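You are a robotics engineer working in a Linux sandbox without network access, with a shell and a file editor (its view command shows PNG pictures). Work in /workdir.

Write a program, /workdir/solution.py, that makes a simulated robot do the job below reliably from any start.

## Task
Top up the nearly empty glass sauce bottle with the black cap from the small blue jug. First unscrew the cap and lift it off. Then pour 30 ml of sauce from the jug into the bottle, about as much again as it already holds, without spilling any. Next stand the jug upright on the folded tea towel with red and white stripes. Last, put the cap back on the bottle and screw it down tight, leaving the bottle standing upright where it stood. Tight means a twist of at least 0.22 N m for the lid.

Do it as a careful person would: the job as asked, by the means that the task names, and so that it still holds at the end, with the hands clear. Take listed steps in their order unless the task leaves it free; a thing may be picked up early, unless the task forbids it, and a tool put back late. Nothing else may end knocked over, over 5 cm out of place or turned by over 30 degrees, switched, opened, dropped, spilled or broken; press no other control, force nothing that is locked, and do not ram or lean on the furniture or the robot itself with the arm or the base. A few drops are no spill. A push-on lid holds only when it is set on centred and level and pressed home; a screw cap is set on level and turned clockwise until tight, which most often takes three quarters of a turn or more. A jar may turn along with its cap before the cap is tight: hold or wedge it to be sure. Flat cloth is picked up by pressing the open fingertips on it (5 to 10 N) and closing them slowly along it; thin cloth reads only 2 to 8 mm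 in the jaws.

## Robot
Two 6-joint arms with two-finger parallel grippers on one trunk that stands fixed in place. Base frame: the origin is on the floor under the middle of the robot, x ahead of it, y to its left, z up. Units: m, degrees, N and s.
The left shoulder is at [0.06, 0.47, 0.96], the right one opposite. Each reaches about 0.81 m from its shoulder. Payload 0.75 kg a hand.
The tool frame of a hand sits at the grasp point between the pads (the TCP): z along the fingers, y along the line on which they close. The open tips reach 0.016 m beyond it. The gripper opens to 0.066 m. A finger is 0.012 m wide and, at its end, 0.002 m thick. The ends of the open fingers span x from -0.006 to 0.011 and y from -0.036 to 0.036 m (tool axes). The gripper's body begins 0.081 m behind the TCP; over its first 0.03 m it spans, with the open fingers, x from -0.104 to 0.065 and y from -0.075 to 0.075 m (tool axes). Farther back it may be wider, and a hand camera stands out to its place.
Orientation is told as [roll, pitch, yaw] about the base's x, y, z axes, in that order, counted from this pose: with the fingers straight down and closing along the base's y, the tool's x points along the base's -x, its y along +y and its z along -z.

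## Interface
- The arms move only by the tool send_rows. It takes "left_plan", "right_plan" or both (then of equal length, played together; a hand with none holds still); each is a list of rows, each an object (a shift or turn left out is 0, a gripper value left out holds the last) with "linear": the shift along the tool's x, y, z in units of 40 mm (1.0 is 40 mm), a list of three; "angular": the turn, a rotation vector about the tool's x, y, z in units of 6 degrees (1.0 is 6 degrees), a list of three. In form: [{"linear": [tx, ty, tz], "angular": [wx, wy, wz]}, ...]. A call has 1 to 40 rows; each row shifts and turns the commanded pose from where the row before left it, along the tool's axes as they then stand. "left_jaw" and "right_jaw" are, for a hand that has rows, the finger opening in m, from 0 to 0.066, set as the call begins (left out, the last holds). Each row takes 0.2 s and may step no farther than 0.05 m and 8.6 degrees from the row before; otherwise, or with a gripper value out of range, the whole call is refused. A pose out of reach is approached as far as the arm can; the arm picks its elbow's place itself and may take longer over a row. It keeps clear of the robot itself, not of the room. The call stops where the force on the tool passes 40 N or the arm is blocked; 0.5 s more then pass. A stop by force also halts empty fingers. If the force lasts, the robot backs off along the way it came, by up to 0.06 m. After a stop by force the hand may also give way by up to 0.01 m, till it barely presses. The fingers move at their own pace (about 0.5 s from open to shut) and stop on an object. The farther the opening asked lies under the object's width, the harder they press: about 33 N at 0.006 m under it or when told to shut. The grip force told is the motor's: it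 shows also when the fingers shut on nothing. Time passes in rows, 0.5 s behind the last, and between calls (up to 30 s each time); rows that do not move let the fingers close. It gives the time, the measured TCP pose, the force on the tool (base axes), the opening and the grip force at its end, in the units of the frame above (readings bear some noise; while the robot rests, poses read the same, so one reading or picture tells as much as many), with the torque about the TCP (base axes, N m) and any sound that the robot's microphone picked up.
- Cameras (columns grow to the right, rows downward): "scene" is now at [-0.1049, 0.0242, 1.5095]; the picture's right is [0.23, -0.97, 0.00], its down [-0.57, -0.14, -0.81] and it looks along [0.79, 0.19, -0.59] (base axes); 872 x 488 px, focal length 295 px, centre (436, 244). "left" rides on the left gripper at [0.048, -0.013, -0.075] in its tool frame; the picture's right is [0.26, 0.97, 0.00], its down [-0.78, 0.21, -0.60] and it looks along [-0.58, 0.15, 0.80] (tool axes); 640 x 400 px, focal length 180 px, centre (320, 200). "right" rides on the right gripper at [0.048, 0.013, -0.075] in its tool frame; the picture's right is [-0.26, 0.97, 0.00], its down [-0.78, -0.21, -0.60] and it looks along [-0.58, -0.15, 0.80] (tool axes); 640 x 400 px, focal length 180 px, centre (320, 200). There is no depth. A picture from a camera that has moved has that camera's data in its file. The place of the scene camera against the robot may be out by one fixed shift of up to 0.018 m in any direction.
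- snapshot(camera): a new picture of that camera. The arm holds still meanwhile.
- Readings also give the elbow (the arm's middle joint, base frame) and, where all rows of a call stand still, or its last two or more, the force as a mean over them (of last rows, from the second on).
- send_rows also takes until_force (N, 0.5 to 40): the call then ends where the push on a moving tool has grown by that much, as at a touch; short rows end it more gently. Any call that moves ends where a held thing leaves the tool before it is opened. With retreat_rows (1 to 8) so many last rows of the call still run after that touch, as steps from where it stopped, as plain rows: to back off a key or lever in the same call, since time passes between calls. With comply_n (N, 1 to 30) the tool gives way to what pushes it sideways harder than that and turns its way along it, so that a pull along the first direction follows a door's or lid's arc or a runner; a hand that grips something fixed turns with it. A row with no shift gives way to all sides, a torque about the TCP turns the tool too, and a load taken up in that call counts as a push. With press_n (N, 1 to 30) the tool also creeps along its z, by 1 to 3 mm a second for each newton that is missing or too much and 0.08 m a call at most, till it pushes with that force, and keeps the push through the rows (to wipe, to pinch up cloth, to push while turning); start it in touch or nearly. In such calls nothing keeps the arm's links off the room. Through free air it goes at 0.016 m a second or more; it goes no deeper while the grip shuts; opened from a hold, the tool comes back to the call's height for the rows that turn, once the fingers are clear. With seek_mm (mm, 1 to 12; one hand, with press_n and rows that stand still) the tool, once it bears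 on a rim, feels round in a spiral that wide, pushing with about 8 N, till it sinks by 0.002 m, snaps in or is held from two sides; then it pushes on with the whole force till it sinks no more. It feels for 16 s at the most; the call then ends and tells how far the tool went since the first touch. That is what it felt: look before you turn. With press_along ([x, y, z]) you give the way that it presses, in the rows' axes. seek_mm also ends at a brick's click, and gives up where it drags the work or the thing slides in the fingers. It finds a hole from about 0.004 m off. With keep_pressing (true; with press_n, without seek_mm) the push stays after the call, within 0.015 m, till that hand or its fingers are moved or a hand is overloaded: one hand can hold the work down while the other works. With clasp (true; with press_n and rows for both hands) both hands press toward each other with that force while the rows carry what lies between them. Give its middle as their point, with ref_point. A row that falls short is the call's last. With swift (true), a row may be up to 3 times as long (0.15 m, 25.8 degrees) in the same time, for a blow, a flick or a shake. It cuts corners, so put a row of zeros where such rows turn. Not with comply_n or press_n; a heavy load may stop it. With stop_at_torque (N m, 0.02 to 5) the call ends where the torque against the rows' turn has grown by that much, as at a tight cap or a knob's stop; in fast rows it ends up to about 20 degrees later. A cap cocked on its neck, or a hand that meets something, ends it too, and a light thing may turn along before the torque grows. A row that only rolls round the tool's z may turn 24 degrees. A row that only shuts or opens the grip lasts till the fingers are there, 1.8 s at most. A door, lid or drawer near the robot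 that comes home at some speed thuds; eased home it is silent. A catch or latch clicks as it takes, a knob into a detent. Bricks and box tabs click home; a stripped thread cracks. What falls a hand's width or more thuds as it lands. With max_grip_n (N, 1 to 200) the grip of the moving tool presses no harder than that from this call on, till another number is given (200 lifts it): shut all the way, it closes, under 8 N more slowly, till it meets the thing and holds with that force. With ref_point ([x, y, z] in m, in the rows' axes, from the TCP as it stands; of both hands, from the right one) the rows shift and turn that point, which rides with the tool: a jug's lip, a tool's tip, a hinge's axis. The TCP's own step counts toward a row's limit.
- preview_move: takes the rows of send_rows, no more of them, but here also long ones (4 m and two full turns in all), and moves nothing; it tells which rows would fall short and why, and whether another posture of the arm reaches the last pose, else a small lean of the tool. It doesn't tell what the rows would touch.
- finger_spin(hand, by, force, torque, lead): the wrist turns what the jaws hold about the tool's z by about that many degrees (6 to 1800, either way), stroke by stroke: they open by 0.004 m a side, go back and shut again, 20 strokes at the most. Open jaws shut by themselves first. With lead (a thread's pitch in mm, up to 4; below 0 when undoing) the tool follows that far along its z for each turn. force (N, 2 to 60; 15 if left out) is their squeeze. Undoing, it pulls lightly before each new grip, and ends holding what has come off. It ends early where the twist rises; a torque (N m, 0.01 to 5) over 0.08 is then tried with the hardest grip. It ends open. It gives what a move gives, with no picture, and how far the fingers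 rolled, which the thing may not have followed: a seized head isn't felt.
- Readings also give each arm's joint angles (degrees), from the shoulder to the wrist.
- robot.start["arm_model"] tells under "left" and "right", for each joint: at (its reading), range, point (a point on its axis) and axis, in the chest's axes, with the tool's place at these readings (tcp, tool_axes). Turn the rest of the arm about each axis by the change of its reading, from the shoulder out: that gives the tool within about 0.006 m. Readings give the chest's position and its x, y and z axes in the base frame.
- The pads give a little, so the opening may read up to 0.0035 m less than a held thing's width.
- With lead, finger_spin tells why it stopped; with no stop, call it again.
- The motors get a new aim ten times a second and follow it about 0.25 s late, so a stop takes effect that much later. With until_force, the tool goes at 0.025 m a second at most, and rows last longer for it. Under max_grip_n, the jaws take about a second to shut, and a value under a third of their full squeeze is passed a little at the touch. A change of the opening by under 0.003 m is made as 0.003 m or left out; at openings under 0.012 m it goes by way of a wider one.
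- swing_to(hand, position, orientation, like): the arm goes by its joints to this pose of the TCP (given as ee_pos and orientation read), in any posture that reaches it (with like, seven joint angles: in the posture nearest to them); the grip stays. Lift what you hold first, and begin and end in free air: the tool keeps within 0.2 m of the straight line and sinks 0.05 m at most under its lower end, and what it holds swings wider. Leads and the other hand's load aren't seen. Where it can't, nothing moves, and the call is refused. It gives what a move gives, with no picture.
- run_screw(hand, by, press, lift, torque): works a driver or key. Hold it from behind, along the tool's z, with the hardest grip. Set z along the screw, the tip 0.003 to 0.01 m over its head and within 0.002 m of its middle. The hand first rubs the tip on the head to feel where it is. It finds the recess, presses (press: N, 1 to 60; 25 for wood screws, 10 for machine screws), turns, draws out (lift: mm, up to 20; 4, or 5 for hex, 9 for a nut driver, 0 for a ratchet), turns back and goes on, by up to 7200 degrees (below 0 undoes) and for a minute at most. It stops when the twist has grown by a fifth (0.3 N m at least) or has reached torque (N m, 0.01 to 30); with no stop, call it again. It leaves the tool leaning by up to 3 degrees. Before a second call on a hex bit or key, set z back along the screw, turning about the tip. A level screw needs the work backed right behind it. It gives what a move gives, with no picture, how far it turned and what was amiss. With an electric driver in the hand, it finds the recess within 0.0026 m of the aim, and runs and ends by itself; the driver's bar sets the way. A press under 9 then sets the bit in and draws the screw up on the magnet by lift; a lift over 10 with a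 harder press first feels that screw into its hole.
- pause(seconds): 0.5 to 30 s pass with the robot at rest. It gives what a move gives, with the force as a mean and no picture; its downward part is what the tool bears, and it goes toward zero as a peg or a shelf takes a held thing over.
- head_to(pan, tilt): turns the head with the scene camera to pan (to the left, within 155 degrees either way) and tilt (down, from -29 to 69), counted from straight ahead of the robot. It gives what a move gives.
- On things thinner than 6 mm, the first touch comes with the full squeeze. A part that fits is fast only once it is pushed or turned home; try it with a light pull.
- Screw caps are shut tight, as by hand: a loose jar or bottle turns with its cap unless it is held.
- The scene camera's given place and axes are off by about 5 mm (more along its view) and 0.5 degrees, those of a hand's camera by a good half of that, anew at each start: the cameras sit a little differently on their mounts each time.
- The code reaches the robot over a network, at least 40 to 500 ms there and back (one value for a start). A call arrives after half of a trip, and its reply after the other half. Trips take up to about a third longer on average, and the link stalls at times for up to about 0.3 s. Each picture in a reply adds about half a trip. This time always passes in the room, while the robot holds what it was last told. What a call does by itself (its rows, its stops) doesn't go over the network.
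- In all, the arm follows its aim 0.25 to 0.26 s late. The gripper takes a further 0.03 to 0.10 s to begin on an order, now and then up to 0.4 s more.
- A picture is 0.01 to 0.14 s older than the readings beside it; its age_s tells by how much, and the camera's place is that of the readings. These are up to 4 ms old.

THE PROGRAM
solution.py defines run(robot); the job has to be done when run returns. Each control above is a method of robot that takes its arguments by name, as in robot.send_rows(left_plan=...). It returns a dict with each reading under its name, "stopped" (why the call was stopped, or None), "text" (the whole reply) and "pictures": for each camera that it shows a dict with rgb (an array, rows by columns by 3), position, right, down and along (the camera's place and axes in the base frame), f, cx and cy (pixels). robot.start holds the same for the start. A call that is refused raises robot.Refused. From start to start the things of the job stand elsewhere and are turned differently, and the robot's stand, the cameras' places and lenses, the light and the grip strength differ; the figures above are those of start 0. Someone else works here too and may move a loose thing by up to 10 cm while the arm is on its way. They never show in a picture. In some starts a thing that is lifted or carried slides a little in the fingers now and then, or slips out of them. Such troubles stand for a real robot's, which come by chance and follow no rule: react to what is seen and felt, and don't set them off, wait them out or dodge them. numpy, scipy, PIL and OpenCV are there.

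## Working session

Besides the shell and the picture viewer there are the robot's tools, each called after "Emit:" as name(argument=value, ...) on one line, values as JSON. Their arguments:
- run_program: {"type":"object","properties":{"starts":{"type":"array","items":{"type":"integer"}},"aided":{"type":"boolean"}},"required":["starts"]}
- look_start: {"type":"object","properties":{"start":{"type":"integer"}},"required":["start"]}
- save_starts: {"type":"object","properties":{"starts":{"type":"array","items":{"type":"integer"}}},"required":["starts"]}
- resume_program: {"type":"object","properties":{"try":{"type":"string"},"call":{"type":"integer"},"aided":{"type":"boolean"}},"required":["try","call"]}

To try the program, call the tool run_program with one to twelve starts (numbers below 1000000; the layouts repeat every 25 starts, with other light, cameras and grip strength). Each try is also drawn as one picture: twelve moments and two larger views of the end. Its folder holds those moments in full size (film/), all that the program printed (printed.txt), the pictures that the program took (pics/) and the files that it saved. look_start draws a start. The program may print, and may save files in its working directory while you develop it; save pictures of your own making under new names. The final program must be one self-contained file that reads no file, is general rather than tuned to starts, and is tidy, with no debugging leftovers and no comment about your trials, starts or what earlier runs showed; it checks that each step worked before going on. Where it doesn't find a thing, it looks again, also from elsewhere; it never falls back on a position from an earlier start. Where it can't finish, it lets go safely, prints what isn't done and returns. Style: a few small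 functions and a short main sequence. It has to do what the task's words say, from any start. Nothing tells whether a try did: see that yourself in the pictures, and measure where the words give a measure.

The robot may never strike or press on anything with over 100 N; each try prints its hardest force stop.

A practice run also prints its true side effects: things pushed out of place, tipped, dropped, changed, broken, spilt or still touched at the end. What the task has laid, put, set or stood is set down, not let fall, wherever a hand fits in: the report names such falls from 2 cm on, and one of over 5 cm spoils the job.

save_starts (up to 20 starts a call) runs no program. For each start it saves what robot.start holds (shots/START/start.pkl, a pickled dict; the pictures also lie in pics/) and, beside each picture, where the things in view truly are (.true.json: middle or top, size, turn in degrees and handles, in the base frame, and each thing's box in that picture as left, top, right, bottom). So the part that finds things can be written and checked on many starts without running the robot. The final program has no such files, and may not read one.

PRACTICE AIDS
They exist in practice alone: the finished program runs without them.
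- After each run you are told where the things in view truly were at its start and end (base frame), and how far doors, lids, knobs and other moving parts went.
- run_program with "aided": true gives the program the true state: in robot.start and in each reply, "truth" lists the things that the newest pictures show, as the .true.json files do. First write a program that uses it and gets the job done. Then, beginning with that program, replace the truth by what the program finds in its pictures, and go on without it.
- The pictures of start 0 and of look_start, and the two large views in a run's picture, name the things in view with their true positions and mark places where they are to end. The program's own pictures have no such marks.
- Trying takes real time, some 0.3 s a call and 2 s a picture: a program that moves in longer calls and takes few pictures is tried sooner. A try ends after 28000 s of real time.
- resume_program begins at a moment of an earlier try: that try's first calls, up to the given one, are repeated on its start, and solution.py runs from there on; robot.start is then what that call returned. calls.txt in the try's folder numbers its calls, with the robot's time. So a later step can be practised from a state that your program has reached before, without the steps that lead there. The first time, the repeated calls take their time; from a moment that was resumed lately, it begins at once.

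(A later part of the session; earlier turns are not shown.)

Emit:
run_program(starts=[0,16,21,34,15,39,1,2,4,11,13,20], aided=true)

```text
start 0: the program ran to its end; ended at 387 s after 125 calls; force stops 4, the hardest at 40 N; side effects: bottle was pushed out of place; picture: runs/034_start0/film.png
truly, at the start (base frame, m): hot sauce bottle middle [0.542, 0.097, 0.999], turned 124.0 degrees; cream jug middle [0.482, 0.187, 0.965], turned 180.0 degrees; folded tea towel middle [0.366, -0.09, 0.923], turned 151.0 degrees; lid middle [0.542, 0.097, 1.078], turned 124.0 degrees; empty seltzer can middle [0.368, 0.485, 0.976], turned -90.0 degrees; empty seltzer can middle [0.368, 0.4, 0.976], turned -90.0 degrees; empty seltzer can middle [0.368, 0.57, 0.976], turned -90.0 degrees; date stamp middle [0.378, 0.247, 0.954], turned -90.0 degrees; can crusher ram middle [0.628, 0.45, 1.134], slid to -0.0 (shut 0.0, open 0.126); label card middle [0.538, 0.277, 0.916], turned 0.0 degrees; can crusher lever middle [0.675, 0.406, 1.301], turned to -0.0 degrees (shut 0.0, open 115.0)
truly, at the end (base frame, m): hot sauce bottle middle [0.327, 0.085, 0.999], turned 6.0 degrees; cream jug middle [0.51, 0.098, 0.965], turned 159.0 degrees; folded tea towel middle [0.366, -0.09, 0.923], turned 151.0 degrees; lid middle [0.27, 0.274, 1.205], turned -76.0 degrees; date stamp middle [0.378, 0.247, 0.954], turned -90.0 degrees; empty seltzer can middle [0.368, 0.4, 0.976], turned -90.0 degrees; empty seltzer can middle [0.368, 0.485, 0.976], turned -90.0 degrees; empty seltzer can middle [0.368, 0.57, 0.976], turned -90.0 degrees; label card middle [0.538, 0.277, 0.916], turned 0.0 degrees; can crusher ram middle [0.628, 0.45, 1.134], slid to -0.0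 (shut 0.0, open 0.126); can crusher lever middle [0.675, 0.406, 1.301], turned to -0.0 degrees (shut 0.0, open 115.0)
truly, parts that move: can crusher ram slides from 0 (shut) to 126 (open) mm: -0 at the start, -0 to -0 on the way, -0 at the end; can crusher lever turns from 0 (shut) to 115 (open) degrees: -0 at the start, -0 to -0 on the way, -0 at the end; returns cupboard drawer slides from 0 (shut) to 420 (open) mm: 0 at the start, 0 to 0 on the way, 0 at the end
Trying to pour 30 ml into the bottle: the right hand was stopped: stopped in row 14 (right hand): the force on the tool passed its limit at 40 N (the readings are from after the stop); the commanded pose is now the measured one.
Trying to pour 30 ml into the bottle: the right hand was stopped: stopped in row 6 (right hand): the force on the tool passed its limit at 40 N (the readings are from after the stop); the commanded pose is now the measured one.
Trying to pour 30 ml into the bottle: the right hand was stopped: stopped in row 9 (right hand): the force on the tool passed its limit at 40 N (the readings are from after the stop); the commanded pose is now the measured one.
Not done: pour 30 ml into the bottle; stand the jug on the towel; put the cap back on and screw it tight; stand the bottle where it stood
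calls 125 clock 386.5 real 3188 {'snapshot': 261.4, 'send_rows': 2835.6} cpu 77 MB 238 07:53:40

start 16: the program ran to its end; ended at 496 s after 157 calls; force stops 0; side effects: bottle was pushed out of place; picture: runs/034_start16/film.png
truly, at the start (base frame, m): hot sauce bottle middle [0.602, 0.052, 0.999], turned 175.0 degrees; cream jug middle [0.48, 0.193, 0.965], turned 105.0 degrees; folded tea towel middle [0.395, -0.091, 0.923], turned -84.0 degrees; lid middle [0.602, 0.052, 1.078], turned 175.0 degrees; empty seltzer can middle [0.368, 0.55, 0.976], turned -90.0 degrees; empty seltzer can middle [0.368, 0.635, 0.976], turned -90.0 degrees; date stamp middle [0.378, 0.3, 0.954], turned -90.0 degrees; empty seltzer can middle [0.368, 0.72, 0.976], turned -90.0 degrees; can crusher ram middle [0.628, 0.6, 1.134], slid to -0.0 (shut 0.0, open 0.126); label card middle [0.538, 0.33, 0.916], turned 0.0 degrees; can crusher lever middle [0.675, 0.556, 1.301], turned to -0.0 degrees (shut 0.0, open 115.0)
truly, at the end (base frame, m): hot sauce bottle middle [0.329, -0.102, 1.016], turned 19.0 degrees; cream jug middle [0.364, 0.182, 0.965], turned 154.0 degrees; folded tea towel middle [0.395, -0.091, 0.923], turned -84.0 degrees; lid middle [0.366, 0.063, 0.923], turned -155.0 degrees; empty seltzer can middle [0.368, 0.55, 0.976], turned -90.0 degrees; empty seltzer can middle [0.368, 0.635, 0.976], turned -90.0 degrees; date stamp middle [0.378, 0.3, 0.954], turned -90.0 degrees; empty seltzer can middle [0.368, 0.72, 0.976], turned -90.0 degrees; can crusher ram middle [0.628, 0.6, 1.134], slid to -0.0 (shut 0.0, open 0.126); label card middle [0.538, 0.33, 0.916], turned 0.0 degrees; can crusher lever middle [0.675, 0.556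, 1.301], turned to -0.0 degrees (shut 0.0, open 115.0)
truly, parts that move: can crusher ram slides from 0 (shut) to 126 (open) mm: -0 at the start, -0 to -0 on the way, -0 at the end; can crusher lever turns from 0 (shut) to 115 (open) degrees: -0 at the start, -0 to -0 on the way, -0 at the end; returns cupboard drawer slides from 0 (shut) to 420 (open) mm: 0 at the start, 0 to 0 on the way, 0 at the end
Trying to stand the open bottle near the jug: the open bottle is not to be seen on the counter.
Trying to stand the open bottle near the jug: the bottle is not to be seen on the counter.
Trying to stand the open bottle near the jug: the bottle is not to be seen on the counter.
Not done: stand the open bottle near the jug; pour 30 ml into the bottle; stand the jug on the towel; put the cap back on and screw it tight; stand the bottle where it stood
calls 157 clock 495.6 real 4563 {'snapshot': 425.8, 'send_rows': 3051.1, 'head_to': 899.5} cpu 173 MB 226 07:53:42

start 21: the program ran to its end; ended at 409 s after 151 calls; force stops 4, the hardest at 40 N; side effects: bottle was pushed out of place; picture: runs/034_start21/film.png
truly, at the start (base frame, m): hot sauce bottle middle [0.659, 0.287, 0.999], turned 18.0 degrees; cream jug middle [0.533, 0.287, 0.965], turned 148.0 degrees; folded tea towel middle [0.426, 0.033, 0.923], turned -108.0 degrees; lid middle [0.659, 0.287, 1.078], turned 18.0 degrees; empty seltzer can middle [0.418, 0.5, 0.976], turned -90.0 degrees; empty seltzer can middle [0.418, 0.585, 0.976], turned -90.0 degrees; date stamp middle [0.428, 0.411, 0.954], turned -90.0 degrees; empty seltzer can middle [0.418, 0.67, 0.976], turned -90.0 degrees; label card middle [0.588, 0.441, 0.916], turned 0.0 degrees; can crusher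 ram middle [0.678, 0.55, 1.134], slid to -0.0 (shut 0.0, open 0.126); can crusher lever middle [0.725, 0.506, 1.301], turned to -0.0 degrees (shut 0.0, open 115.0)
truly, at the end (base frame, m): hot sauce bottle middle [0.402, -0.144, 0.999], turned 16.0 degrees; cream jug middle [0.448, 0.175, 0.965], turned 120.0 degrees; folded tea towel middle [0.426, 0.033, 0.923], turned -108.0 degrees; lid middle [0.407, 0.282, 0.923], turned 45.0 degrees; empty seltzer can middle [0.418, 0.5, 0.976], turned -90.0 degrees; empty seltzer can middle [0.418, 0.585, 0.976], turned -90.0 degrees; date stamp middle [0.428, 0.411, 0.954], turned -90.0 degrees; empty seltzer can middle [0.418, 0.67, 0.976], turned -90.0 degrees; label card middle [0.588, 0.441, 0.916], turned 0.0 degrees; can crusher ram middle [0.678, 0.55, 1.134], slid to -0.0 (shut 0.0, open 0.126)
truly, parts that move: can crusher ram slides from 0 (shut) to 126 (open) mm: -0 at the start, -0 to -0 on the way, -0 at the end; can crusher lever turns from 0 (shut) to 115 (open) degrees: -0 at the start, -0 to -0 on the way, -0 at the end; returns cupboard drawer slides from 0 (shut) to 420 (open) mm: 0 at the start, 0 to 0 on the way, 0 at the end
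Trying to pour 30 ml into the bottle: the right hand was stopped: stopped in row 10 (right hand): the force on the tool passed its limit at 40 N (the readings are from after the stop); the commanded pose is now the measured one.
Trying to pour 30 ml into the bottle: the right hand was stopped: stopped in row 7 (right hand): the force on the tool passed its limit at 40 N (the readings are from after the stop); the commanded pose is now the measured one.
Trying to pour 30 ml into the bottle: the right hand was stopped: stopped in row 6 (right hand): the force on the tool passed its limit at 40 N (the readings are from after the stop); the commanded pose is now the measured one.
Not done: pour 30 ml into the bottle; stand the jug on the towel; put the cap back on and screw it tight; stand the bottle where it stood
calls 151 clock 408.7 real 4248 {'snapshot': 226.4, 'send_rows': 3926.1} cpu 81 MB 240 07:53:42

start 34: the program ran to its end; ended at 425 s after 149 calls; force stops 4, the hardest at 40 N; side effects: none; picture: runs/034_start34/film.png
truly, at the start (base frame, m): hot sauce bottle middle [0.5, 0.049, 0.999], turned -45.0 degrees; cream jug middle [0.597, 0.158, 0.965], turned -4.0 degrees; folded tea towel middle [0.49, -0.158, 0.923], turned 109.0 degrees; lid middle [0.5, 0.049, 1.078], turned -45.0 degrees; empty seltzer can middle [0.418, 0.45, 0.976], turned -90.0 degrees; empty seltzer can middle [0.418, 0.535, 0.976], turned -90.0 degrees; empty seltzer can middle [0.418, 0.62, 0.976], turned -90.0 degrees; date stamp middle [0.459, 0.24, 0.954], turned -90.0 degrees; can crusher ram middle [0.678, 0.5, 1.134], slid to -0.0 (shut 0.0, open 0.126); label card middle [0.619, 0.27, 0.916], turned 0.0 degrees; can crusher lever middle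 [0.725, 0.456, 1.301], turned to -0.0 degrees (shut 0.0, open 115.0)
truly, at the end (base frame, m): hot sauce bottle middle [0.393, 0.005, 0.999], turned -63.0 degrees; cream jug middle [0.53, -0.001, 0.965], turned -5.0 degrees; folded tea towel middle [0.49, -0.158, 0.923], turned 109.0 degrees; lid middle [0.423, 0.131, 0.923], turned -133.0 degrees; empty seltzer can middle [0.418, 0.45, 0.976], turned -90.0 degrees; empty seltzer can middle [0.418, 0.535, 0.976], turned -90.0 degrees; empty seltzer can middle [0.418, 0.62, 0.976], turned -90.0 degrees; date stamp middle [0.459, 0.24, 0.954], turned -90.0 degrees; can crusher ram middle [0.678, 0.5, 1.134], slid to -0.0 (shut 0.0, open 0.126); can crusher lever middle [0.725, 0.456, 1.301], turned to -0.0 degrees (shut 0.0, open 115.0)
truly, parts that move: can crusher ram slides from 0 (shut) to 126 (open) mm: -0 at the start, -0 to -0 on the way, -0 at the end; can crusher lever turns from 0 (shut) to 115 (open) degrees: -0 at the start, -0 to -0 on the way, -0 at the end; returns cupboard drawer slides from 0 (shut) to 420 (open) mm: 0 at the start, 0 to 0 on the way, 0 at the end
Trying to pour 30 ml into the bottle: the right hand was stopped: stopped in row 7 (right hand): the force on the tool passed its limit at 40 N (the readings are from after the stop); the commanded pose is now the measured one.
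Trying to pour 30 ml into the bottle: the right hand was stopped: stopped in row 9 (right hand): the force on the tool passed its limit at 40 N (the readings are from after the stop); the commanded pose is now the measured one.
Trying to pour 30 ml into the bottle: the right hand was stopped: stopped in row 8 (right hand): the force on the tool passed its limit at 40 N (the readings are from after the stop); the commanded pose is now the measured one.
Not done: pour 30 ml into the bottle; stand the jug on the towel; put the cap back on and screw it tight; stand the bottle where it stood
calls 149 clock 424.9 real 4266 {'snapshot': 233.1, 'send_rows': 3939.6} cpu 79 MB 236 07:53:41

start 15: the program ran to its end; ended at 408 s after 156 calls; force stops 4, the hardest at 40 N; side effects: none; picture: runs/034_start15/film.png
truly, at the start (base frame, m): hot sauce bottle middle [0.41, 0.089, 0.999], turned -124.0 degrees; cream jug middle [0.571, 0.165, 0.965], turned 176.0 degrees; folded tea towel middle [0.408, -0.101, 0.923], turned -141.0 degrees; lid middle [0.41, 0.089, 1.078], turned -124.0 degrees; empty seltzer can middle [0.368, 0.5, 0.976], turned -90.0 degrees; empty seltzer can middle [0.368, 0.585, 0.976], turned -90.0 degrees; empty seltzer can middle [0.368, 0.67, 0.976], turned -90.0 degrees; date stamp middle [0.378, 0.238, 0.954], turned -90.0 degrees; can crusher ram middle [0.628, 0.55, 1.134], slid to -0.0 (shut 0.0, open 0.126); label card middle [0.538, 0.268, 0.916], turned 0.0 degrees; can crusher lever middle [0.675, 0.506, 1.301], turned to -0.0 degrees (shut 0.0, open 115.0)
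truly, at the end (base frame, m): hot sauce bottle middle [0.362, 0.063, 0.999], turned 65.0 degrees; cream jug middle [0.511, 0.063, 0.965], turned 151.0 degrees; folded tea towel middle [0.408, -0.101, 0.923], turned -141.0 degrees; lid middle [0.44, 0.142, 0.923], turned 105.0 degrees; empty seltzer can middle [0.368, 0.5, 0.976], turned -90.0 degrees; empty seltzer can middle [0.368, 0.585, 0.976], turned -90.0 degrees; empty seltzer can middle [0.368, 0.67, 0.976], turned -90.0 degrees; date stamp middle [0.378, 0.238, 0.954], turned -90.0 degrees; can crusher ram middle [0.628, 0.55, 1.134], slid to -0.0 (shut 0.0, open 0.126); label card middle [0.538, 0.268, 0.916], turned 0.0 degrees; can crusher lever middle [0.675, 0.506, 1.301], turned to -0.0 degrees (shut 0.0, open 115.0)
truly, parts that move: can crusher ram slides from 0 (shut) to 126 (open) mm: -0 at the start, -0 to -0 on the way, -0 at the end; can crusher lever turns from 0 (shut) to 115 (open) degrees: -0 at the start, -0 to -0 on the way, -0 at the end; returns cupboard drawer slides from 0 (shut) to 420 (open) mm: 0 at the start, 0 to 0 on the way, 0 at the end
Trying to pour 30 ml into the bottle: the right hand was stopped: stopped in row 7 (right hand): the force on the tool passed its limit at 40 N (the readings are from after the stop); the commanded pose is now the measured one.
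Trying to pour 30 ml into the bottle: the right hand was stopped: stopped in row 9 (right hand): the force on the tool passed its limit at 40 N (the readings are from after the stop); the commanded pose is now the measured one.
Trying to pour 30 ml into the bottle: the right hand was stopped: stopped in row 8 (right hand): the force on the tool passed its limit at 40 N (the readings are from after the stop); the commanded pose is now the measured one.
Not done: pour 30 ml into the bottle; stand the jug on the towel; put the cap back on and screw it tight; stand the bottle where it stood
calls 156 clock 408.3 real 3502 {'snapshot': 184.1, 'send_rows': 3225.5} cpu 88 MB 237 07:55:05

start 39: the program ran to its end; ended at 975 s after 320 calls; force stops 0; side effects: bottle was pushed out of place; picture: runs/034_start39/film.png
truly, at the start (base frame, m): hot sauce bottle middle [0.421, 0.061, 0.999], turned -27.0 degrees; cream jug middle [0.572, 0.136, 0.965], turned -166.0 degrees; folded tea towel middle [0.515, -0.14, 0.923], turned 0.0 degrees; lid middle [0.421, 0.061, 1.078], turned -27.0 degrees; empty seltzer can middle [0.368, 0.435, 0.976], turned -90.0 degrees; empty seltzer can middle [0.368, 0.52, 0.976], turned -90.0 degrees; empty seltzer can middle [0.368, 0.35, 0.976], turned -90.0 degrees; can crusher ram middle [0.628, 0.4, 1.134], slid to -0.0 (shut 0.0, open 0.126); date stamp middle [0.378, 0.213, 0.954], turned -90.0 degrees; label card middle [0.538, 0.243, 0.916], turned 0.0 degrees; can crusher lever middle [0.675, 0.356, 1.301], turned to -0.0 degrees (shut 0.0, open 115.0); dirty plate middle [0.458, 0.78, 0.927], turned 180.0 degrees
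truly, at the end (base frame, m): hot sauce bottle middle [0.392, -0.248, 0.999], turned 23.0 degrees; cream jug middle [0.514, -0.072, 0.98], turned -174.0 degrees; folded tea towel middle [0.515, -0.14, 0.923], turned -1.0 degrees; lid middle [0.392, -0.248, 1.08], turned -87.0 degrees; empty seltzer can middle [0.368, 0.435, 0.976], turned -90.0 degrees; empty seltzer can middle [0.368, 0.52, 0.976], turned -90.0 degrees; empty seltzer can middle [0.368, 0.35, 0.976], turned -90.0 degrees; can crusher ram middle [0.628, 0.4, 1.134], slid to -0.0 (shut 0.0, open 0.126); date stamp middle [0.378, 0.213, 0.954], turned -90.0 degrees; label card middle [0.538, 0.243, 0.916], turned 0.0 degrees; can crusher lever middle [0.675, 0.356, 1.301], turned to -0.0 degrees (shut 0.0, open 115.0); dirty plate middle [0.458, 0.78, 0.927], turned 180.0 degrees
truly, parts that move: can crusher ram slides from 0 (shut) to 126 (open) mm: -0 at the start, -0 to -0 on the way, -0 at the end; can crusher lever turns from 0 (shut) to 115 (open) degrees: -0 at the start, -0 to -0 on the way, -0 at the end; returns cupboard drawer slides from 0 (shut) to 420 (open) mm: 0 at the start, 0 to 0 on the way, 0 at the end
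Trying to put the cap back on and screw it tight: what the right hand lifted slid in its fingers.
Trying to put the cap back on and screw it tight: what the right hand lifted slid in its fingers.
Trying to put the cap back on and screw it tight: the left arm cannot go that way.
Not done: put the cap back on and screw it tight; stand the bottle where it stood
calls 320 clock 975.0 real 5259 {'snapshot': 563.6, 'send_rows': 4439.4, 'pause': 37.2} cpu 206 MB 242 07:56:33

start 1: the program ran to its end; ended at 845 s after 302 calls; force stops 0; side effects: none; picture: runs/034_start1/film.png
truly, at the start (base frame, m): hot sauce bottle middle [0.551, 0.11, 0.999], turned -127.0 degrees; cream jug middle [0.482, 0.248, 0.965], turned 180.0 degrees; folded tea towel middle [0.448, -0.057, 0.923], turned 110.0 degrees; lid middle [0.551, 0.11, 1.078], turned -127.0 degrees; empty seltzer can middle [0.368, 0.55, 0.976], turned -90.0 degrees; empty seltzer can middle [0.368, 0.635, 0.976], turned -90.0 degrees; date stamp middle [0.378, 0.308, 0.954], turned -90.0 degrees; empty seltzer can middle [0.368, 0.72, 0.976], turned -90.0 degrees; can crusher ram middle [0.628, 0.6, 1.134], slid to -0.0 (shut 0.0, open 0.126); label card middle [0.538, 0.338, 0.916], turned 0.0 degrees; can crusher lever middle [0.675, 0.556, 1.301], turned to -0.0 degrees (shut 0.0, open 115.0)
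truly, at the end (base frame, m): hot sauce bottle middle [0.544, 0.116, 0.999], turned -179.0 degrees; cream jug middle [0.493, -0.058, 0.98], turned -168.0 degrees; folded tea towel middle [0.449, -0.056, 0.923], turned 110.0 degrees; lid middle [0.544, 0.116, 1.079], turned 68.0 degrees; empty seltzer can middle [0.368, 0.55, 0.976], turned -90.0 degrees; empty seltzer can middle [0.368, 0.635, 0.976], turned -90.0 degrees; date stamp middle [0.378, 0.308, 0.954], turned -90.0 degrees; empty seltzer can middle [0.368, 0.72, 0.976], turned -90.0 degrees; can crusher ram middle [0.628, 0.6, 1.134], slid to -0.0 (shut 0.0, open 0.126); label card middle [0.538, 0.338, 0.916], turned 0.0 degrees; can crusher lever middle [0.675, 0.556, 1.301], turned to -0.0 degrees (shut 0.0, open 115.0)
truly, parts that move: can crusher ram slides from 0 (shut) to 126 (open) mm: -0 at the start, -0 to -0 on the way, -0 at the end; can crusher lever turns from 0 (shut) to 115 (open) degrees: -0 at the start, -0 to -0 on the way, -0 at the end; returns cupboard drawer slides from 0 (shut) to 420 (open) mm: 0 at the start, 0 to 0 on the way, 0 at the end
Done.
calls 302 clock 844.2 real 5085 {'snapshot': 427.8, 'send_rows': 4405.4, 'pause': 37.3, 'head_to': 26.6} cpu 181 MB 240 07:54:56

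start 2: the program ran to its end; ended at 928 s after 346 calls; force stops 0; side effects: none; picture: runs/034_start2/film.png
truly, at the start (base frame, m): hot sauce bottle middle [0.401, -0.003, 0.999], turned -9.0 degrees; cream jug middle [0.508, 0.11, 0.965], turned -179.0 degrees; folded tea towel middle [0.545, -0.206, 0.923], turned 176.0 degrees; lid middle [0.401, -0.003, 1.078], turned -9.0 degrees; empty seltzer can middle [0.368, 0.435, 0.976], turned -90.0 degrees; empty seltzer can middle [0.368, 0.52, 0.976], turned -90.0 degrees; empty seltzer can middle [0.368, 0.35, 0.976], turned -90.0 degrees; can crusher ram middle [0.628, 0.4, 1.134], slid to -0.0 (shut 0.0, open 0.126); date stamp middle [0.378, 0.173, 0.954], turned -90.0 degrees; can crusher lever middle [0.675, 0.356, 1.301], turned to -0.0 degrees (shut 0.0, open 115.0); dirty plate middle [0.458, 0.78, 0.927], turned 180.0 degrees; label card middle [0.538, 0.203, 0.916], turned 0.0 degrees
truly, at the end (base frame, m): hot sauce bottle middle [0.4, -0.015, 0.999], turned 68.0 degrees; cream jug middle [0.54, -0.206, 0.98], turned -155.0 degrees; folded tea towel middle [0.545, -0.206, 0.923], turned 176.0 degrees; lid middle [0.4, -0.015, 1.079], turned -150.0 degrees; empty seltzer can middle [0.368, 0.435, 0.976], turned -90.0 degrees; empty seltzer can middle [0.368, 0.52, 0.976], turned -90.0 degrees; empty seltzer can middle [0.368, 0.35, 0.976], turned -90.0 degrees; can crusher ram middle [0.628, 0.4, 1.134], slid to -0.0 (shut 0.0, open 0.126); date stamp middle [0.378, 0.173, 0.954], turned -90.0 degrees; dirty plate middle [0.458, 0.78, 0.927], turned 180.0 degrees; can crusher lever middle [0.675, 0.356, 1.301], turned to -0.0 degrees (shut 0.0, open 115.0);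 label card middle [0.538, 0.203, 0.916], turned 0.0 degrees
truly, parts that move: can crusher ram slides from 0 (shut) to 126 (open) mm: -0 at the start, -0 to -0 on the way, -0 at the end; can crusher lever turns from 0 (shut) to 115 (open) degrees: -0 at the start, -0 to -0 on the way, -0 at the end; returns cupboard drawer slides from 0 (shut) to 420 (open) mm: 0 at the start, 0 to 0 on the way, 0 at the end
Trying to pour 30 ml into the bottle: the bottle is no longer under the spout.
Done.
calls 346 clock 927.8 real 5083 {'snapshot': 333.1, 'send_rows': 4419.4, 'pause': 66.8} cpu 248 MB 340 07:56:39

start 4: the program ran to its end; ended at 894 s after 329 calls; force stops 0; side effects: none; picture: runs/034_start4/film.png
truly, at the start (base frame, m): hot sauce bottle middle [0.434, 0.073, 0.999], turned -60.0 degrees; cream jug middle [0.534, 0.097, 0.965], turned 86.0 degrees; folded tea towel middle [0.495, -0.242, 0.923], turned -133.0 degrees; lid middle [0.434, 0.073, 1.078], turned -60.0 degrees; empty seltzer can middle [0.368, 0.435, 0.976], turned -90.0 degrees; empty seltzer can middle [0.368, 0.52, 0.976], turned -90.0 degrees; empty seltzer can middle [0.368, 0.35, 0.976], turned -90.0 degrees; date stamp middle [0.378, 0.227, 0.954], turned -90.0 degrees; can crusher ram middle [0.628, 0.4, 1.134], slid to -0.0 (shut 0.0, open 0.126); label card middle [0.538, 0.257, 0.916], turned 0.0 degrees; dirty plate middle [0.458, 0.78, 0.927], turned 180.0 degrees; can crusher lever middle [0.675, 0.356, 1.301], turned to -0.0 degrees (shut 0.0, open 115.0)
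truly, at the end (base frame, m): hot sauce bottle middle [0.437, 0.069, 0.999], turned 44.0 degrees; cream jug middle [0.52, -0.235, 0.98], turned 109.0 degrees; folded tea towel middle [0.496, -0.242, 0.923], turned -133.0 degrees; lid middle [0.437, 0.069, 1.079], turned 155.0 degrees; empty seltzer can middle [0.368, 0.435, 0.976], turned -90.0 degrees; empty seltzer can middle [0.368, 0.52, 0.976], turned -90.0 degrees; empty seltzer can middle [0.368, 0.35, 0.976], turned -90.0 degrees; date stamp middle [0.378, 0.227, 0.954], turned -90.0 degrees; can crusher ram middle [0.628, 0.4, 1.134], slid to -0.0 (shut 0.0, open 0.126); label card middle [0.538, 0.257, 0.916], turned 0.0 degrees; dirty plate middle [0.458, 0.78, 0.927], turned 180.0 degrees; can crusher lever middle [0.675, 0.356, 1.301], turned to -0.0 degrees (shut 0.0, open 115.0)
truly, parts that move: can crusher ram slides from 0 (shut) to 126 (open) mm: -0 at the start, -0 to -0 on the way, -0 at the end; can crusher lever turns from 0 (shut) to 115 (open) degrees: -0 at the start, -0 to -0 on the way, -0 at the end; returns cupboard drawer slides from 0 (shut) to 420 (open) mm: 0 at the start, 0 to 0 on the way, 0 at the end
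Trying to stand the jug where the right hand can take its handle: what the left hand lifted slid in its fingers.
Done.
calls 329 clock 893.6 real 5014 {'snapshot': 464.1, 'send_rows': 4284.9, 'pause': 36.5} cpu 214 MB 328 07:56:41

start 11: the program ran to its end; ended at 835 s after 321 calls; force stops 0; side effects: none; picture: runs/034_start11/film.png
truly, at the start (base frame, m): hot sauce bottle middle [0.629, 0.234, 0.999], turned -123.0 degrees; cream jug middle [0.438, 0.229, 0.965], turned -109.0 degrees; folded tea towel middle [0.415, -0.01, 0.923], turned 144.0 degrees; lid middle [0.629, 0.234, 1.078], turned -123.0 degrees; empty seltzer can middle [0.368, 0.45, 0.976], turned -90.0 degrees; empty seltzer can middle [0.368, 0.535, 0.976], turned -90.0 degrees; empty seltzer can middle [0.368, 0.62, 0.976], turned -90.0 degrees; date stamp middle [0.378, 0.347, 0.954], turned -90.0 degrees; can crusher ram middle [0.628, 0.5, 1.134], slid to -0.0 (shut 0.0, open 0.126); label card middle [0.538, 0.377, 0.916], turned 0.0 degrees; can crusher lever middle [0.675, 0.456, 1.301], turned to -0.0 degrees (shut 0.0, open 115.0)
truly, at the end (base frame, m): hot sauce bottle middle [0.628, 0.232, 0.999], turned -176.0 degrees; cream jug middle [0.414, 0.012, 0.98], turned 74.0 degrees; folded tea towel middle [0.418, -0.014, 0.923], turned 143.0 degrees; lid middle [0.628, 0.232, 1.079], turned 97.0 degrees; empty seltzer can middle [0.368, 0.45, 0.976], turned -90.0 degrees; empty seltzer can middle [0.368, 0.535, 0.976], turned -90.0 degrees; date stamp middle [0.378, 0.347, 0.954], turned -90.0 degrees; can crusher ram middle [0.628, 0.5, 1.134], slid to -0.0 (shut 0.0, open 0.126); label card middle [0.538, 0.377, 0.916], turned 0.0 degrees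; can crusher lever middle [0.675, 0.456, 1.301], turned to -0.0 degrees (shut 0.0, open 115.0)
truly, parts that move: can crusher ram slides from 0 (shut) to 126 (open) mm: -0 at the start, -0 to -0 on the way, -0 at the end; can crusher lever turns from 0 (shut) to 115 (open) degrees: -0 at the start, -0 to -0 on the way, -0 at the end; returns cupboard drawer slides from 0 (shut) to 420 (open) mm: 0 at the start, 0 to 0 on the way, 0 at the end
Trying to put the cap back on and screw it tight: the cap did not go onto the neck.
Done.
calls 321 clock 834.5 real 4673 {'snapshot': 392.3, 'send_rows': 3978.7, 'pause': 53.7, 'head_to': 40.6} cpu 198 MB 235 07:56:24

start 13: the program ran to its end; ended at 814 s after 326 calls; force stops 2, the hardest at 40 N; side effects: none; picture: runs/034_start13/film.png
truly, at the start (base frame, m): hot sauce bottle middle [0.565, 0.098, 0.999], turned 76.0 degrees; cream jug middle [0.46, 0.242, 0.965], turned 176.0 degrees; folded tea towel middle [0.503, -0.097, 0.923], turned -44.0 degrees; lid middle [0.565, 0.098, 1.078], turned 76.0 degrees; empty seltzer can middle [0.418, 0.5, 0.976], turned -90.0 degrees; empty seltzer can middle [0.418, 0.585, 0.976], turned -90.0 degrees; date stamp middle [0.428, 0.377, 0.954], turned -90.0 degrees; empty seltzer can middle [0.418, 0.67, 0.976], turned -90.0 degrees; label card middle [0.588, 0.407, 0.916], turned 0.0 degrees; can crusher ram middle [0.678, 0.55, 1.134], slid to -0.0 (shut 0.0, open 0.126); can crusher lever middle [0.725, 0.506, 1.301], turned to -0.0 degrees (shut 0.0, open 115.0)
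truly, at the end (base frame, m): hot sauce bottle middle [0.552, 0.095, 0.999], turned 91.0 degrees; cream jug middle [0.541, -0.058, 0.98], turned 172.0 degrees; folded tea towel middle [0.503, -0.097, 0.923], turned -44.0 degrees; lid middle [0.552, 0.095, 1.079], turned -114.0 degrees; empty seltzer can middle [0.418, 0.5, 0.976], turned -90.0 degrees; empty seltzer can middle [0.418, 0.585, 0.976], turned -90.0 degrees; date stamp middle [0.428, 0.377, 0.954], turned -90.0 degrees; empty seltzer can middle [0.418, 0.67, 0.976], turned -90.0 degrees; label card middle [0.588, 0.407, 0.916], turned 0.0 degrees; can crusher ram middle [0.678, 0.55, 1.134], slid to -0.0 (shut 0.0, open 0.126)
truly, parts that move: can crusher ram slides from 0 (shut) to 126 (open) mm: -0 at the start, -0 to -0 on the way, -0 at the end; can crusher lever turns from 0 (shut) to 115 (open) degrees: -0 at the start, -0 to -0 on the way, -0 at the end; returns cupboard drawer slides from 0 (shut) to 420 (open) mm: 0 at the start, 0 to 0 on the way, 0 at the end
Trying to stand the jug where the right hand can take its handle: the left hand was stopped: stopped in row 13 (left hand): the held thing left the tool; the commanded pose is now the measured one.
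Trying to pour 30 ml into the bottle: the right hand was stopped: stopped in row 7 (right hand): the force on the tool passed its limit at 40 N (the readings are from after the stop); the commanded pose is now the measured one.
Trying to pour 30 ml into the bottle: the right hand was stopped: stopped in row 9 (right hand): the force on the tool passed its limit at 40 N (the readings are from after the stop); the commanded pose is now the measured one.
Done.
calls 326 clock 813.8 real 4654 {'snapshot': 330.7, 'send_rows': 4029.8, 'head_to': 67.1, 'pause': 43.3} cpu 171 MB 241 07:55:09

start 20: the program ran to its end; ended at 802 s after 282 calls; force stops 0; side effects: bottle was pushed out of place; picture: runs/034_start20/film.png
truly, at the start (base frame, m): hot sauce bottle middle [0.608, 0.151, 0.999], turned 154.0 degrees; cream jug middle [0.461, 0.188, 0.965], turned 137.0 degrees; folded tea towel middle [0.53, -0.072, 0.923], turned 142.0 degrees; lid middle [0.608, 0.151, 1.078], turned 154.0 degrees; empty seltzer can middle [0.418, 0.45, 0.976], turned -90.0 degrees; empty seltzer can middle [0.418, 0.535, 0.976], turned -90.0 degrees; empty seltzer can middle [0.418, 0.62, 0.976], turned -90.0 degrees; date stamp middle [0.428, 0.305, 0.954], turned -90.0 degrees; can crusher ram middle [0.678, 0.5, 1.134], slid to -0.0 (shut 0.0, open 0.126); label card middle [0.588, 0.335, 0.916], turned 0.0 degrees; can crusher lever middle [0.725, 0.456, 1.301], turned to -0.0 degrees (shut 0.0, open 115.0)
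truly, at the end (base frame, m): hot sauce bottle middle [0.388, -0.016, 0.999], turned 66.0 degrees; cream jug middle [0.496, -0.118, 0.98], turned 160.0 degrees; folded tea towel middle [0.53, -0.072, 0.923], turned 142.0 degrees; lid middle [0.41, 0.111, 0.923], turned -132.0 degrees; empty seltzer can middle [0.418, 0.45, 0.976], turned -90.0 degrees; empty seltzer can middle [0.418, 0.535, 0.976], turned -90.0 degrees; empty seltzer can middle [0.418, 0.62, 0.976], turned -90.0 degrees; date stamp middle [0.428, 0.305, 0.954], turned -90.0 degrees; can crusher ram middle [0.678, 0.5, 1.134], slid to -0.0 (shut 0.0, open 0.126); label card middle [0.588, 0.335, 0.916], turned 0.0 degrees; can crusher lever middle [0.725, 0.456, 1.301], turned to -0.0 degrees (shut 0.0, open 115.0)
truly, parts that move: can crusher ram slides from 0 (shut) to 126 (open) mm: -0 at the start, -0 to -0 on the way, -0 at the end; can crusher lever turns from 0 (shut) to 115 (open) degrees: -0 at the start, -0 to -0 on the way, -0 at the end; returns cupboard drawer slides from 0 (shut) to 420 (open) mm: 0 at the start, 0 to 0 on the way, 0 at the end
Trying to stand the jug on the towel: the open bottle is not to be seen on the counter.
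Trying to stand the jug on the towel: the open bottle is not to be seen on the counter.
Trying to put the cap back on and screw it tight: the right hand did not get a proper hold.
Trying to put the cap back on and screw it tight: the bottle is not to be seen on the counter.
Trying to put the cap back on and screw it tight: the bottle is not to be seen on the counter.
Not done: put the cap back on and screw it tight; stand the bottle where it stood
calls 282 clock 802.3 real 4748 {'snapshot': 447.9, 'send_rows': 3560.5, 'head_to': 368.7, 'pause': 55.9} cpu 290 MB 244 07:55:01
```

```bash
cd /workdir; cat dev/log.py; cat dev/t2.py dev/t3.py; for s in 0 21 34 15 13; do echo == $s; grep -n -i "stop" runs/034_start$s/calls.txt | cut -c1-220 | head -5; done
```

```text
# ---- development logging
import pickle, time, traceback, sys, base64, copy
np.set_printoptions(suppress=True, linewidth=200, precision=4)
SHOTS, LAST, STATES, SPENT, TIMES = [], {}, {}, {}, []
import builtins; LOGF=open('log.txt','w')
def print(*a,**k):
    builtins.print(*a,file=LOGF,flush=True)
    if str(a[0])[:4] in('Tryi','Not ','Done','call','RESU'): builtins.print(*a)
def thing(name):
    l=[x for x in LAST.get('truth') or [] if x['name']==name and x['centre'][0]<.78]
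    return l[0] if l else None
def true(*names):
    return ' '.join(f"{n[:5]}{np.round(np.array(t['centre'])*1000).astype(int)}y{t.get('yaw')}t{t.get('tilt')}" for n in names or ('hot sauce bottle','cream jug','lid') for t in [thing(n)] if t)
def caller(k=2):
    f=sys._getframe(k); names=[]
    while f and f.f_code.co_name not in ('run','_run'): names.append(f.f_code.co_name); f=f.f_back
    return '/'.join(n for n in names[::-1] if n not in('find','<lambda>','<genexpr>','<listcomp>','attempt','wrapped','take','pick'))
SF=open('shots.pkl','wb'); TRACE=[]
def keep(tag,view,shape,T,q,guess=None,a=()):
    SHOTS.append(0); pickle.dump(dict(tag=tag.split('/')[0],n=LAST['n'],png=cv2.imencode('.png',view.rgb.astype(np.uint8))[1],cam=view.pose,f=view.focal,c=view.centre,clear=np.packbits(view.clear.astype(np.uint8)),T=T,guess=guess,args=a,q=q,shape=[tuple(p) for p in shape],truth=LAST.get('truth'),readings={k:v for k,v in LAST.items() if k[:5] in('left_','right')}),SF); SF.flush()
def nums(k,*names):
    f=sys._getframe(k+1); return {a:round(float(b),1) for a,b in f.f_locals.items() if a in names}
_locate=locate
def locate(view,shape,guess,*a,**k):
    T,q=_locate(view,shape,guess,*a,**k); tag=caller()
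    print(f"[{LAST.get('n')}] #{len(SHOTS)} {tag} q{q:.2f}",((middle_of(shape,T)-middle_of(shape,guess))*1000).round().astype(int),spin(T@inv(guess)).round().astype(int),true() if VERBOSE else '',flush=True)
    keep(tag,view,shape,T,q,guess,a)
    return T,q
_search=search
def search(view,shape,near=None):
    T,q=_search(view,shape,near); tag=caller()
    print(f"[{LAST.get('n')}] #{len(SHOTS)} {tag} scene q{q:.2f}",(T[:2,3]*1000).round(),round(bearing(T[:3,0])),'' if near is None else ((T[:3,3]-near)*1000).round()); keep(tag,view,shape,T,q)
    return T,q
_choose=choose
def choose(what,table,*choices):
    r=_choose(what,table,*choices); print('plan',what,[x[:2,3] if isinstance(x,np.ndarray) else int(x) for x in r],round(table.max(),2)); return r
_withdraw=withdraw
def withdraw(job):
    a=nums(1,'touch','rim','sunk','resisted'); _withdraw(job); print(f"[{LAST['n']}] withdraw",a,'capped',job.capped,'turned',round(job.turned),true())
_relax=Hand.relax
def relax(self):
    print(f"[{LAST['n']}]",caller(),nums(1,'touch','rim','sunk'),(np.array(sys._getframe(1).f_locals.get('lags',[]))*1000).round().astype(int),LAST[self.name+'_ft_force']); _relax(self)
Hand.relax=relax
_twist=twist
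def twist(job,to,**k):
    r=_twist(job,to,**k); print(f"[{LAST['n']}] twist",r[0],round(r[1]),LAST['left_moment']); return r
_gauge=gauge
def gauge(view,first,label,start,noise):
    r=_gauge(view,first,label,start,noise); me=sys._getframe(1).f_locals['self']; j=thing('cream jug')
    print(f"[{LAST['n']}] #{len(SHOTS)} gauge {LAST['clock']:.1f}s tilt {me.tilt:.1f} lean {lean(me.jug):.1f} true {j and j.get('tilt')} ml {PER_MM*(r-FIRST_LEVEL):.1f} noise {noise:.2f} lip",(apply(turn(z=-me.heading)@me.jug,LIP)*1000).round(1)); keep('gauge',view,BOTTLE[1:],turn(z=label),r,me.jug); return r
_check_cap=check_cap
def check_cap(left):
    b=left.held; _check_cap(left); print(f"[{LAST['n']}] check_cap",(origin(b)*1000).round(1),(origin(left.held)*1000).round(1))
_align=Pour.align
def align(self,*a):
    b=self.jug; _align(self,*a); print(f"[{LAST['n']}] aligned lip",*[(apply(turn(z=-self.heading)@j,LIP)*1000).round(1) for j in(b,self.jug)],spin(turn(z=-self.heading)@self.jug).round(),true('hot sauce bottle','cream jug'))
Pour.align=align
_look=Pour.look
def look(self,lookout=None):
    v=_look(self,lookout)
    if lookout is not None: keep('stereo',v,JUG,self.jug,0,inv(upright(self.bottle))@self.bottle)
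    return v
Pour.look=look
_best=best
def best(fits):
    fits=list(fits); r=_best(fits)
    if sys._getframe(1).f_code.co_name=='align': print('  stereo',np.round([q for _,q in fits],2),(np.array([apply(T,LIP)-apply(r[0],LIP) for T,_ in fits])*1000).round().astype(int)[:,:2].tolist())
    return r
class Spy:
    def __init__(s,r): s.r=r; s.start=r.start; s.Refused=r.Refused; LAST.update(r.start); LAST['n']=0
    def __getattr__(s,name):
        def call(**k):
            t=time.time(); x=getattr(s.r,name)(**k); SPENT[name]=round(SPENT.get(name,0)+time.time()-t,1); TIMES.append((LAST['n']+1,caller(),round(time.time()-t,1),round(x.get('clock',0)-LAST['clock'],1))); LAST['n']+=1; LAST.update({a:b for a,b in x.items() if a!='pictures'})
            extra=[l[:160] for l in x['text'].split('\n') if any(w in l.lower() for w in('sound','stopped','hear','short'))]
            TRACE.append(dict(n=LAST['n'],name=name,who=caller(),args={a:b for a,b in k.items() if 'plan' not in a},**{a:b for a,b in x.items() if a not in('pictures','text')}))
            if extra: print(f"[{LAST['n']}]",caller(),extra)
            return x
        return call
_grip=Hand.grip
def grip(self,opening):
    w=_grip(self,opening); print(f"[{LAST['n']}]",caller(),self.name,'grip',w,true()); return w
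Hand.grip=grip
VERBOSE=False; RESUME=None; UNTIL=None
def save(job,name):
    d={k:v for k,v in vars(job).items() if k not in('robot','left','right')}
    for h in (job.left,job.right): d[h.name]={k:v for k,v in vars(h).items() if k not in('robot','readings')}
    STATES[name]=(LAST['n'],copy.deepcopy(d),dict(job.left.readings,pictures=None,text=None)); print('== ',name,'at call',LAST['n'],flush=True)
def wrapped(step):
    def wrapped(job):
        if UNTIL==step.__name__: save(job,UNTIL); raise SystemExit
        save(job,step.__name__); return step(job)
    wrapped.__name__=step.__name__; wrapped.__doc__=step.__doc__
    return wrapped
_run=run
def run(robot):
    global STEPS
    t0=time.time(); spy=Spy(robot)
    STEPS=[wrapped(s) for s in STEPS]
    try:
        if RESUME:
            name,(n,d,readings)=pickle.loads(base64.b64decode(RESUME)); LAST['n']=n; readings.update(robot.start)
            job=SimpleNamespace(**d,robot=spy)
            for side in ('left','right'):
                h=Hand.__new__(Hand); vars(h).update(d[side],robot=spy,readings=readings); setattr(job,side,h)
            if 'experiment' in globals(): experiment(job)
            else:
                for step in STEPS[[s.__name__ for s in STEPS].index(name):]: step(job)
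        else: _run(spy)
    except SystemExit: pass
    except Exception: traceback.print_exc(file=LOGF); builtins.print(traceback.format_exc()[-300:])
    finally:
        open('times.txt','w').write('\n'.join(' '.join(map(str,t)) for t in TIMES)); pickle.dump(TRACE,open('trace.pkl','wb')); pickle.dump(STATES,open('states.pkl','wb')); print('calls',LAST['n'],'clock',LAST['clock'],'real',round(time.time()-t0),SPENT,'cpu',round(time.process_time()),'MB',__import__('resource').getrusage(0).ru_maxrss//1000,time.strftime('%T',time.gmtime(t0)))
import pickle,sys,numpy as np
T=pickle.load(open(f'/workdir/runs/{sys.argv[1]}/trace.pkl','rb')); h=sys.argv[4]
for t in T[int(sys.argv[2])-1:int(sys.argv[3])]:
    if 'clock' in t:
        l=[x for x in t.get('truth') or [] if x['name']==(sys.argv[5:] or ['cream jug'])[0] and x['centre'][0]<.78]; q=t[h+'_joint angles']
        print(t['n'],t['who'][-28:],(t.get('stopped') or '')[8:18],(np.array(t[h+'_ee_pos'])*1000).round().astype(int),np.delete(q,2),t.get(h+'_ft_force'),t.get(h+'_grip_width'),l and (np.array(l[0]['centre'])*1000).round().astype(int))
from S import *
import sys
def torques(t,h):
    side=1 if h=='left' else -1; q=np.delete(t[h+'_joint angles'],2); P=forward(side,q); W=np.r_[t[h+'_ft_force'],t[h+'_moment']]; tau=[]
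    for k in range(6):
        Q=forward(side,q+.01*(np.arange(6)==k)); tau.append(W@np.r_[origin(Q-P),np.radians(spin(Q@inv(P)))]/np.radians(.01))
    return q,np.array(tau)
if __name__=='__main__':
  for r in sys.argv[3:]:
    T=[t for t in pickle.load(open(f'../runs/{r}/trace.pkl','rb')) if 'clock' in t]; h=sys.argv[1]; print('==',r); last=None
    for t in T:
        q,tau=torques(t,h)
        if last is not None and any(w in t['who'] for w in sys.argv[2].split(',')) and np.abs(q-last).max()>.15: print(t['n'],t['who'].replace('/follow/send','')[-24:],'STOP' if t['stopped'] else '',q[1:3],(q-last)[1:3].round(1),'tau',tau[1:3].round(1),round(norm(t[h+'_ft_force'])))
        last=q
== 0
== 21
== 34
== 15
== 13
```

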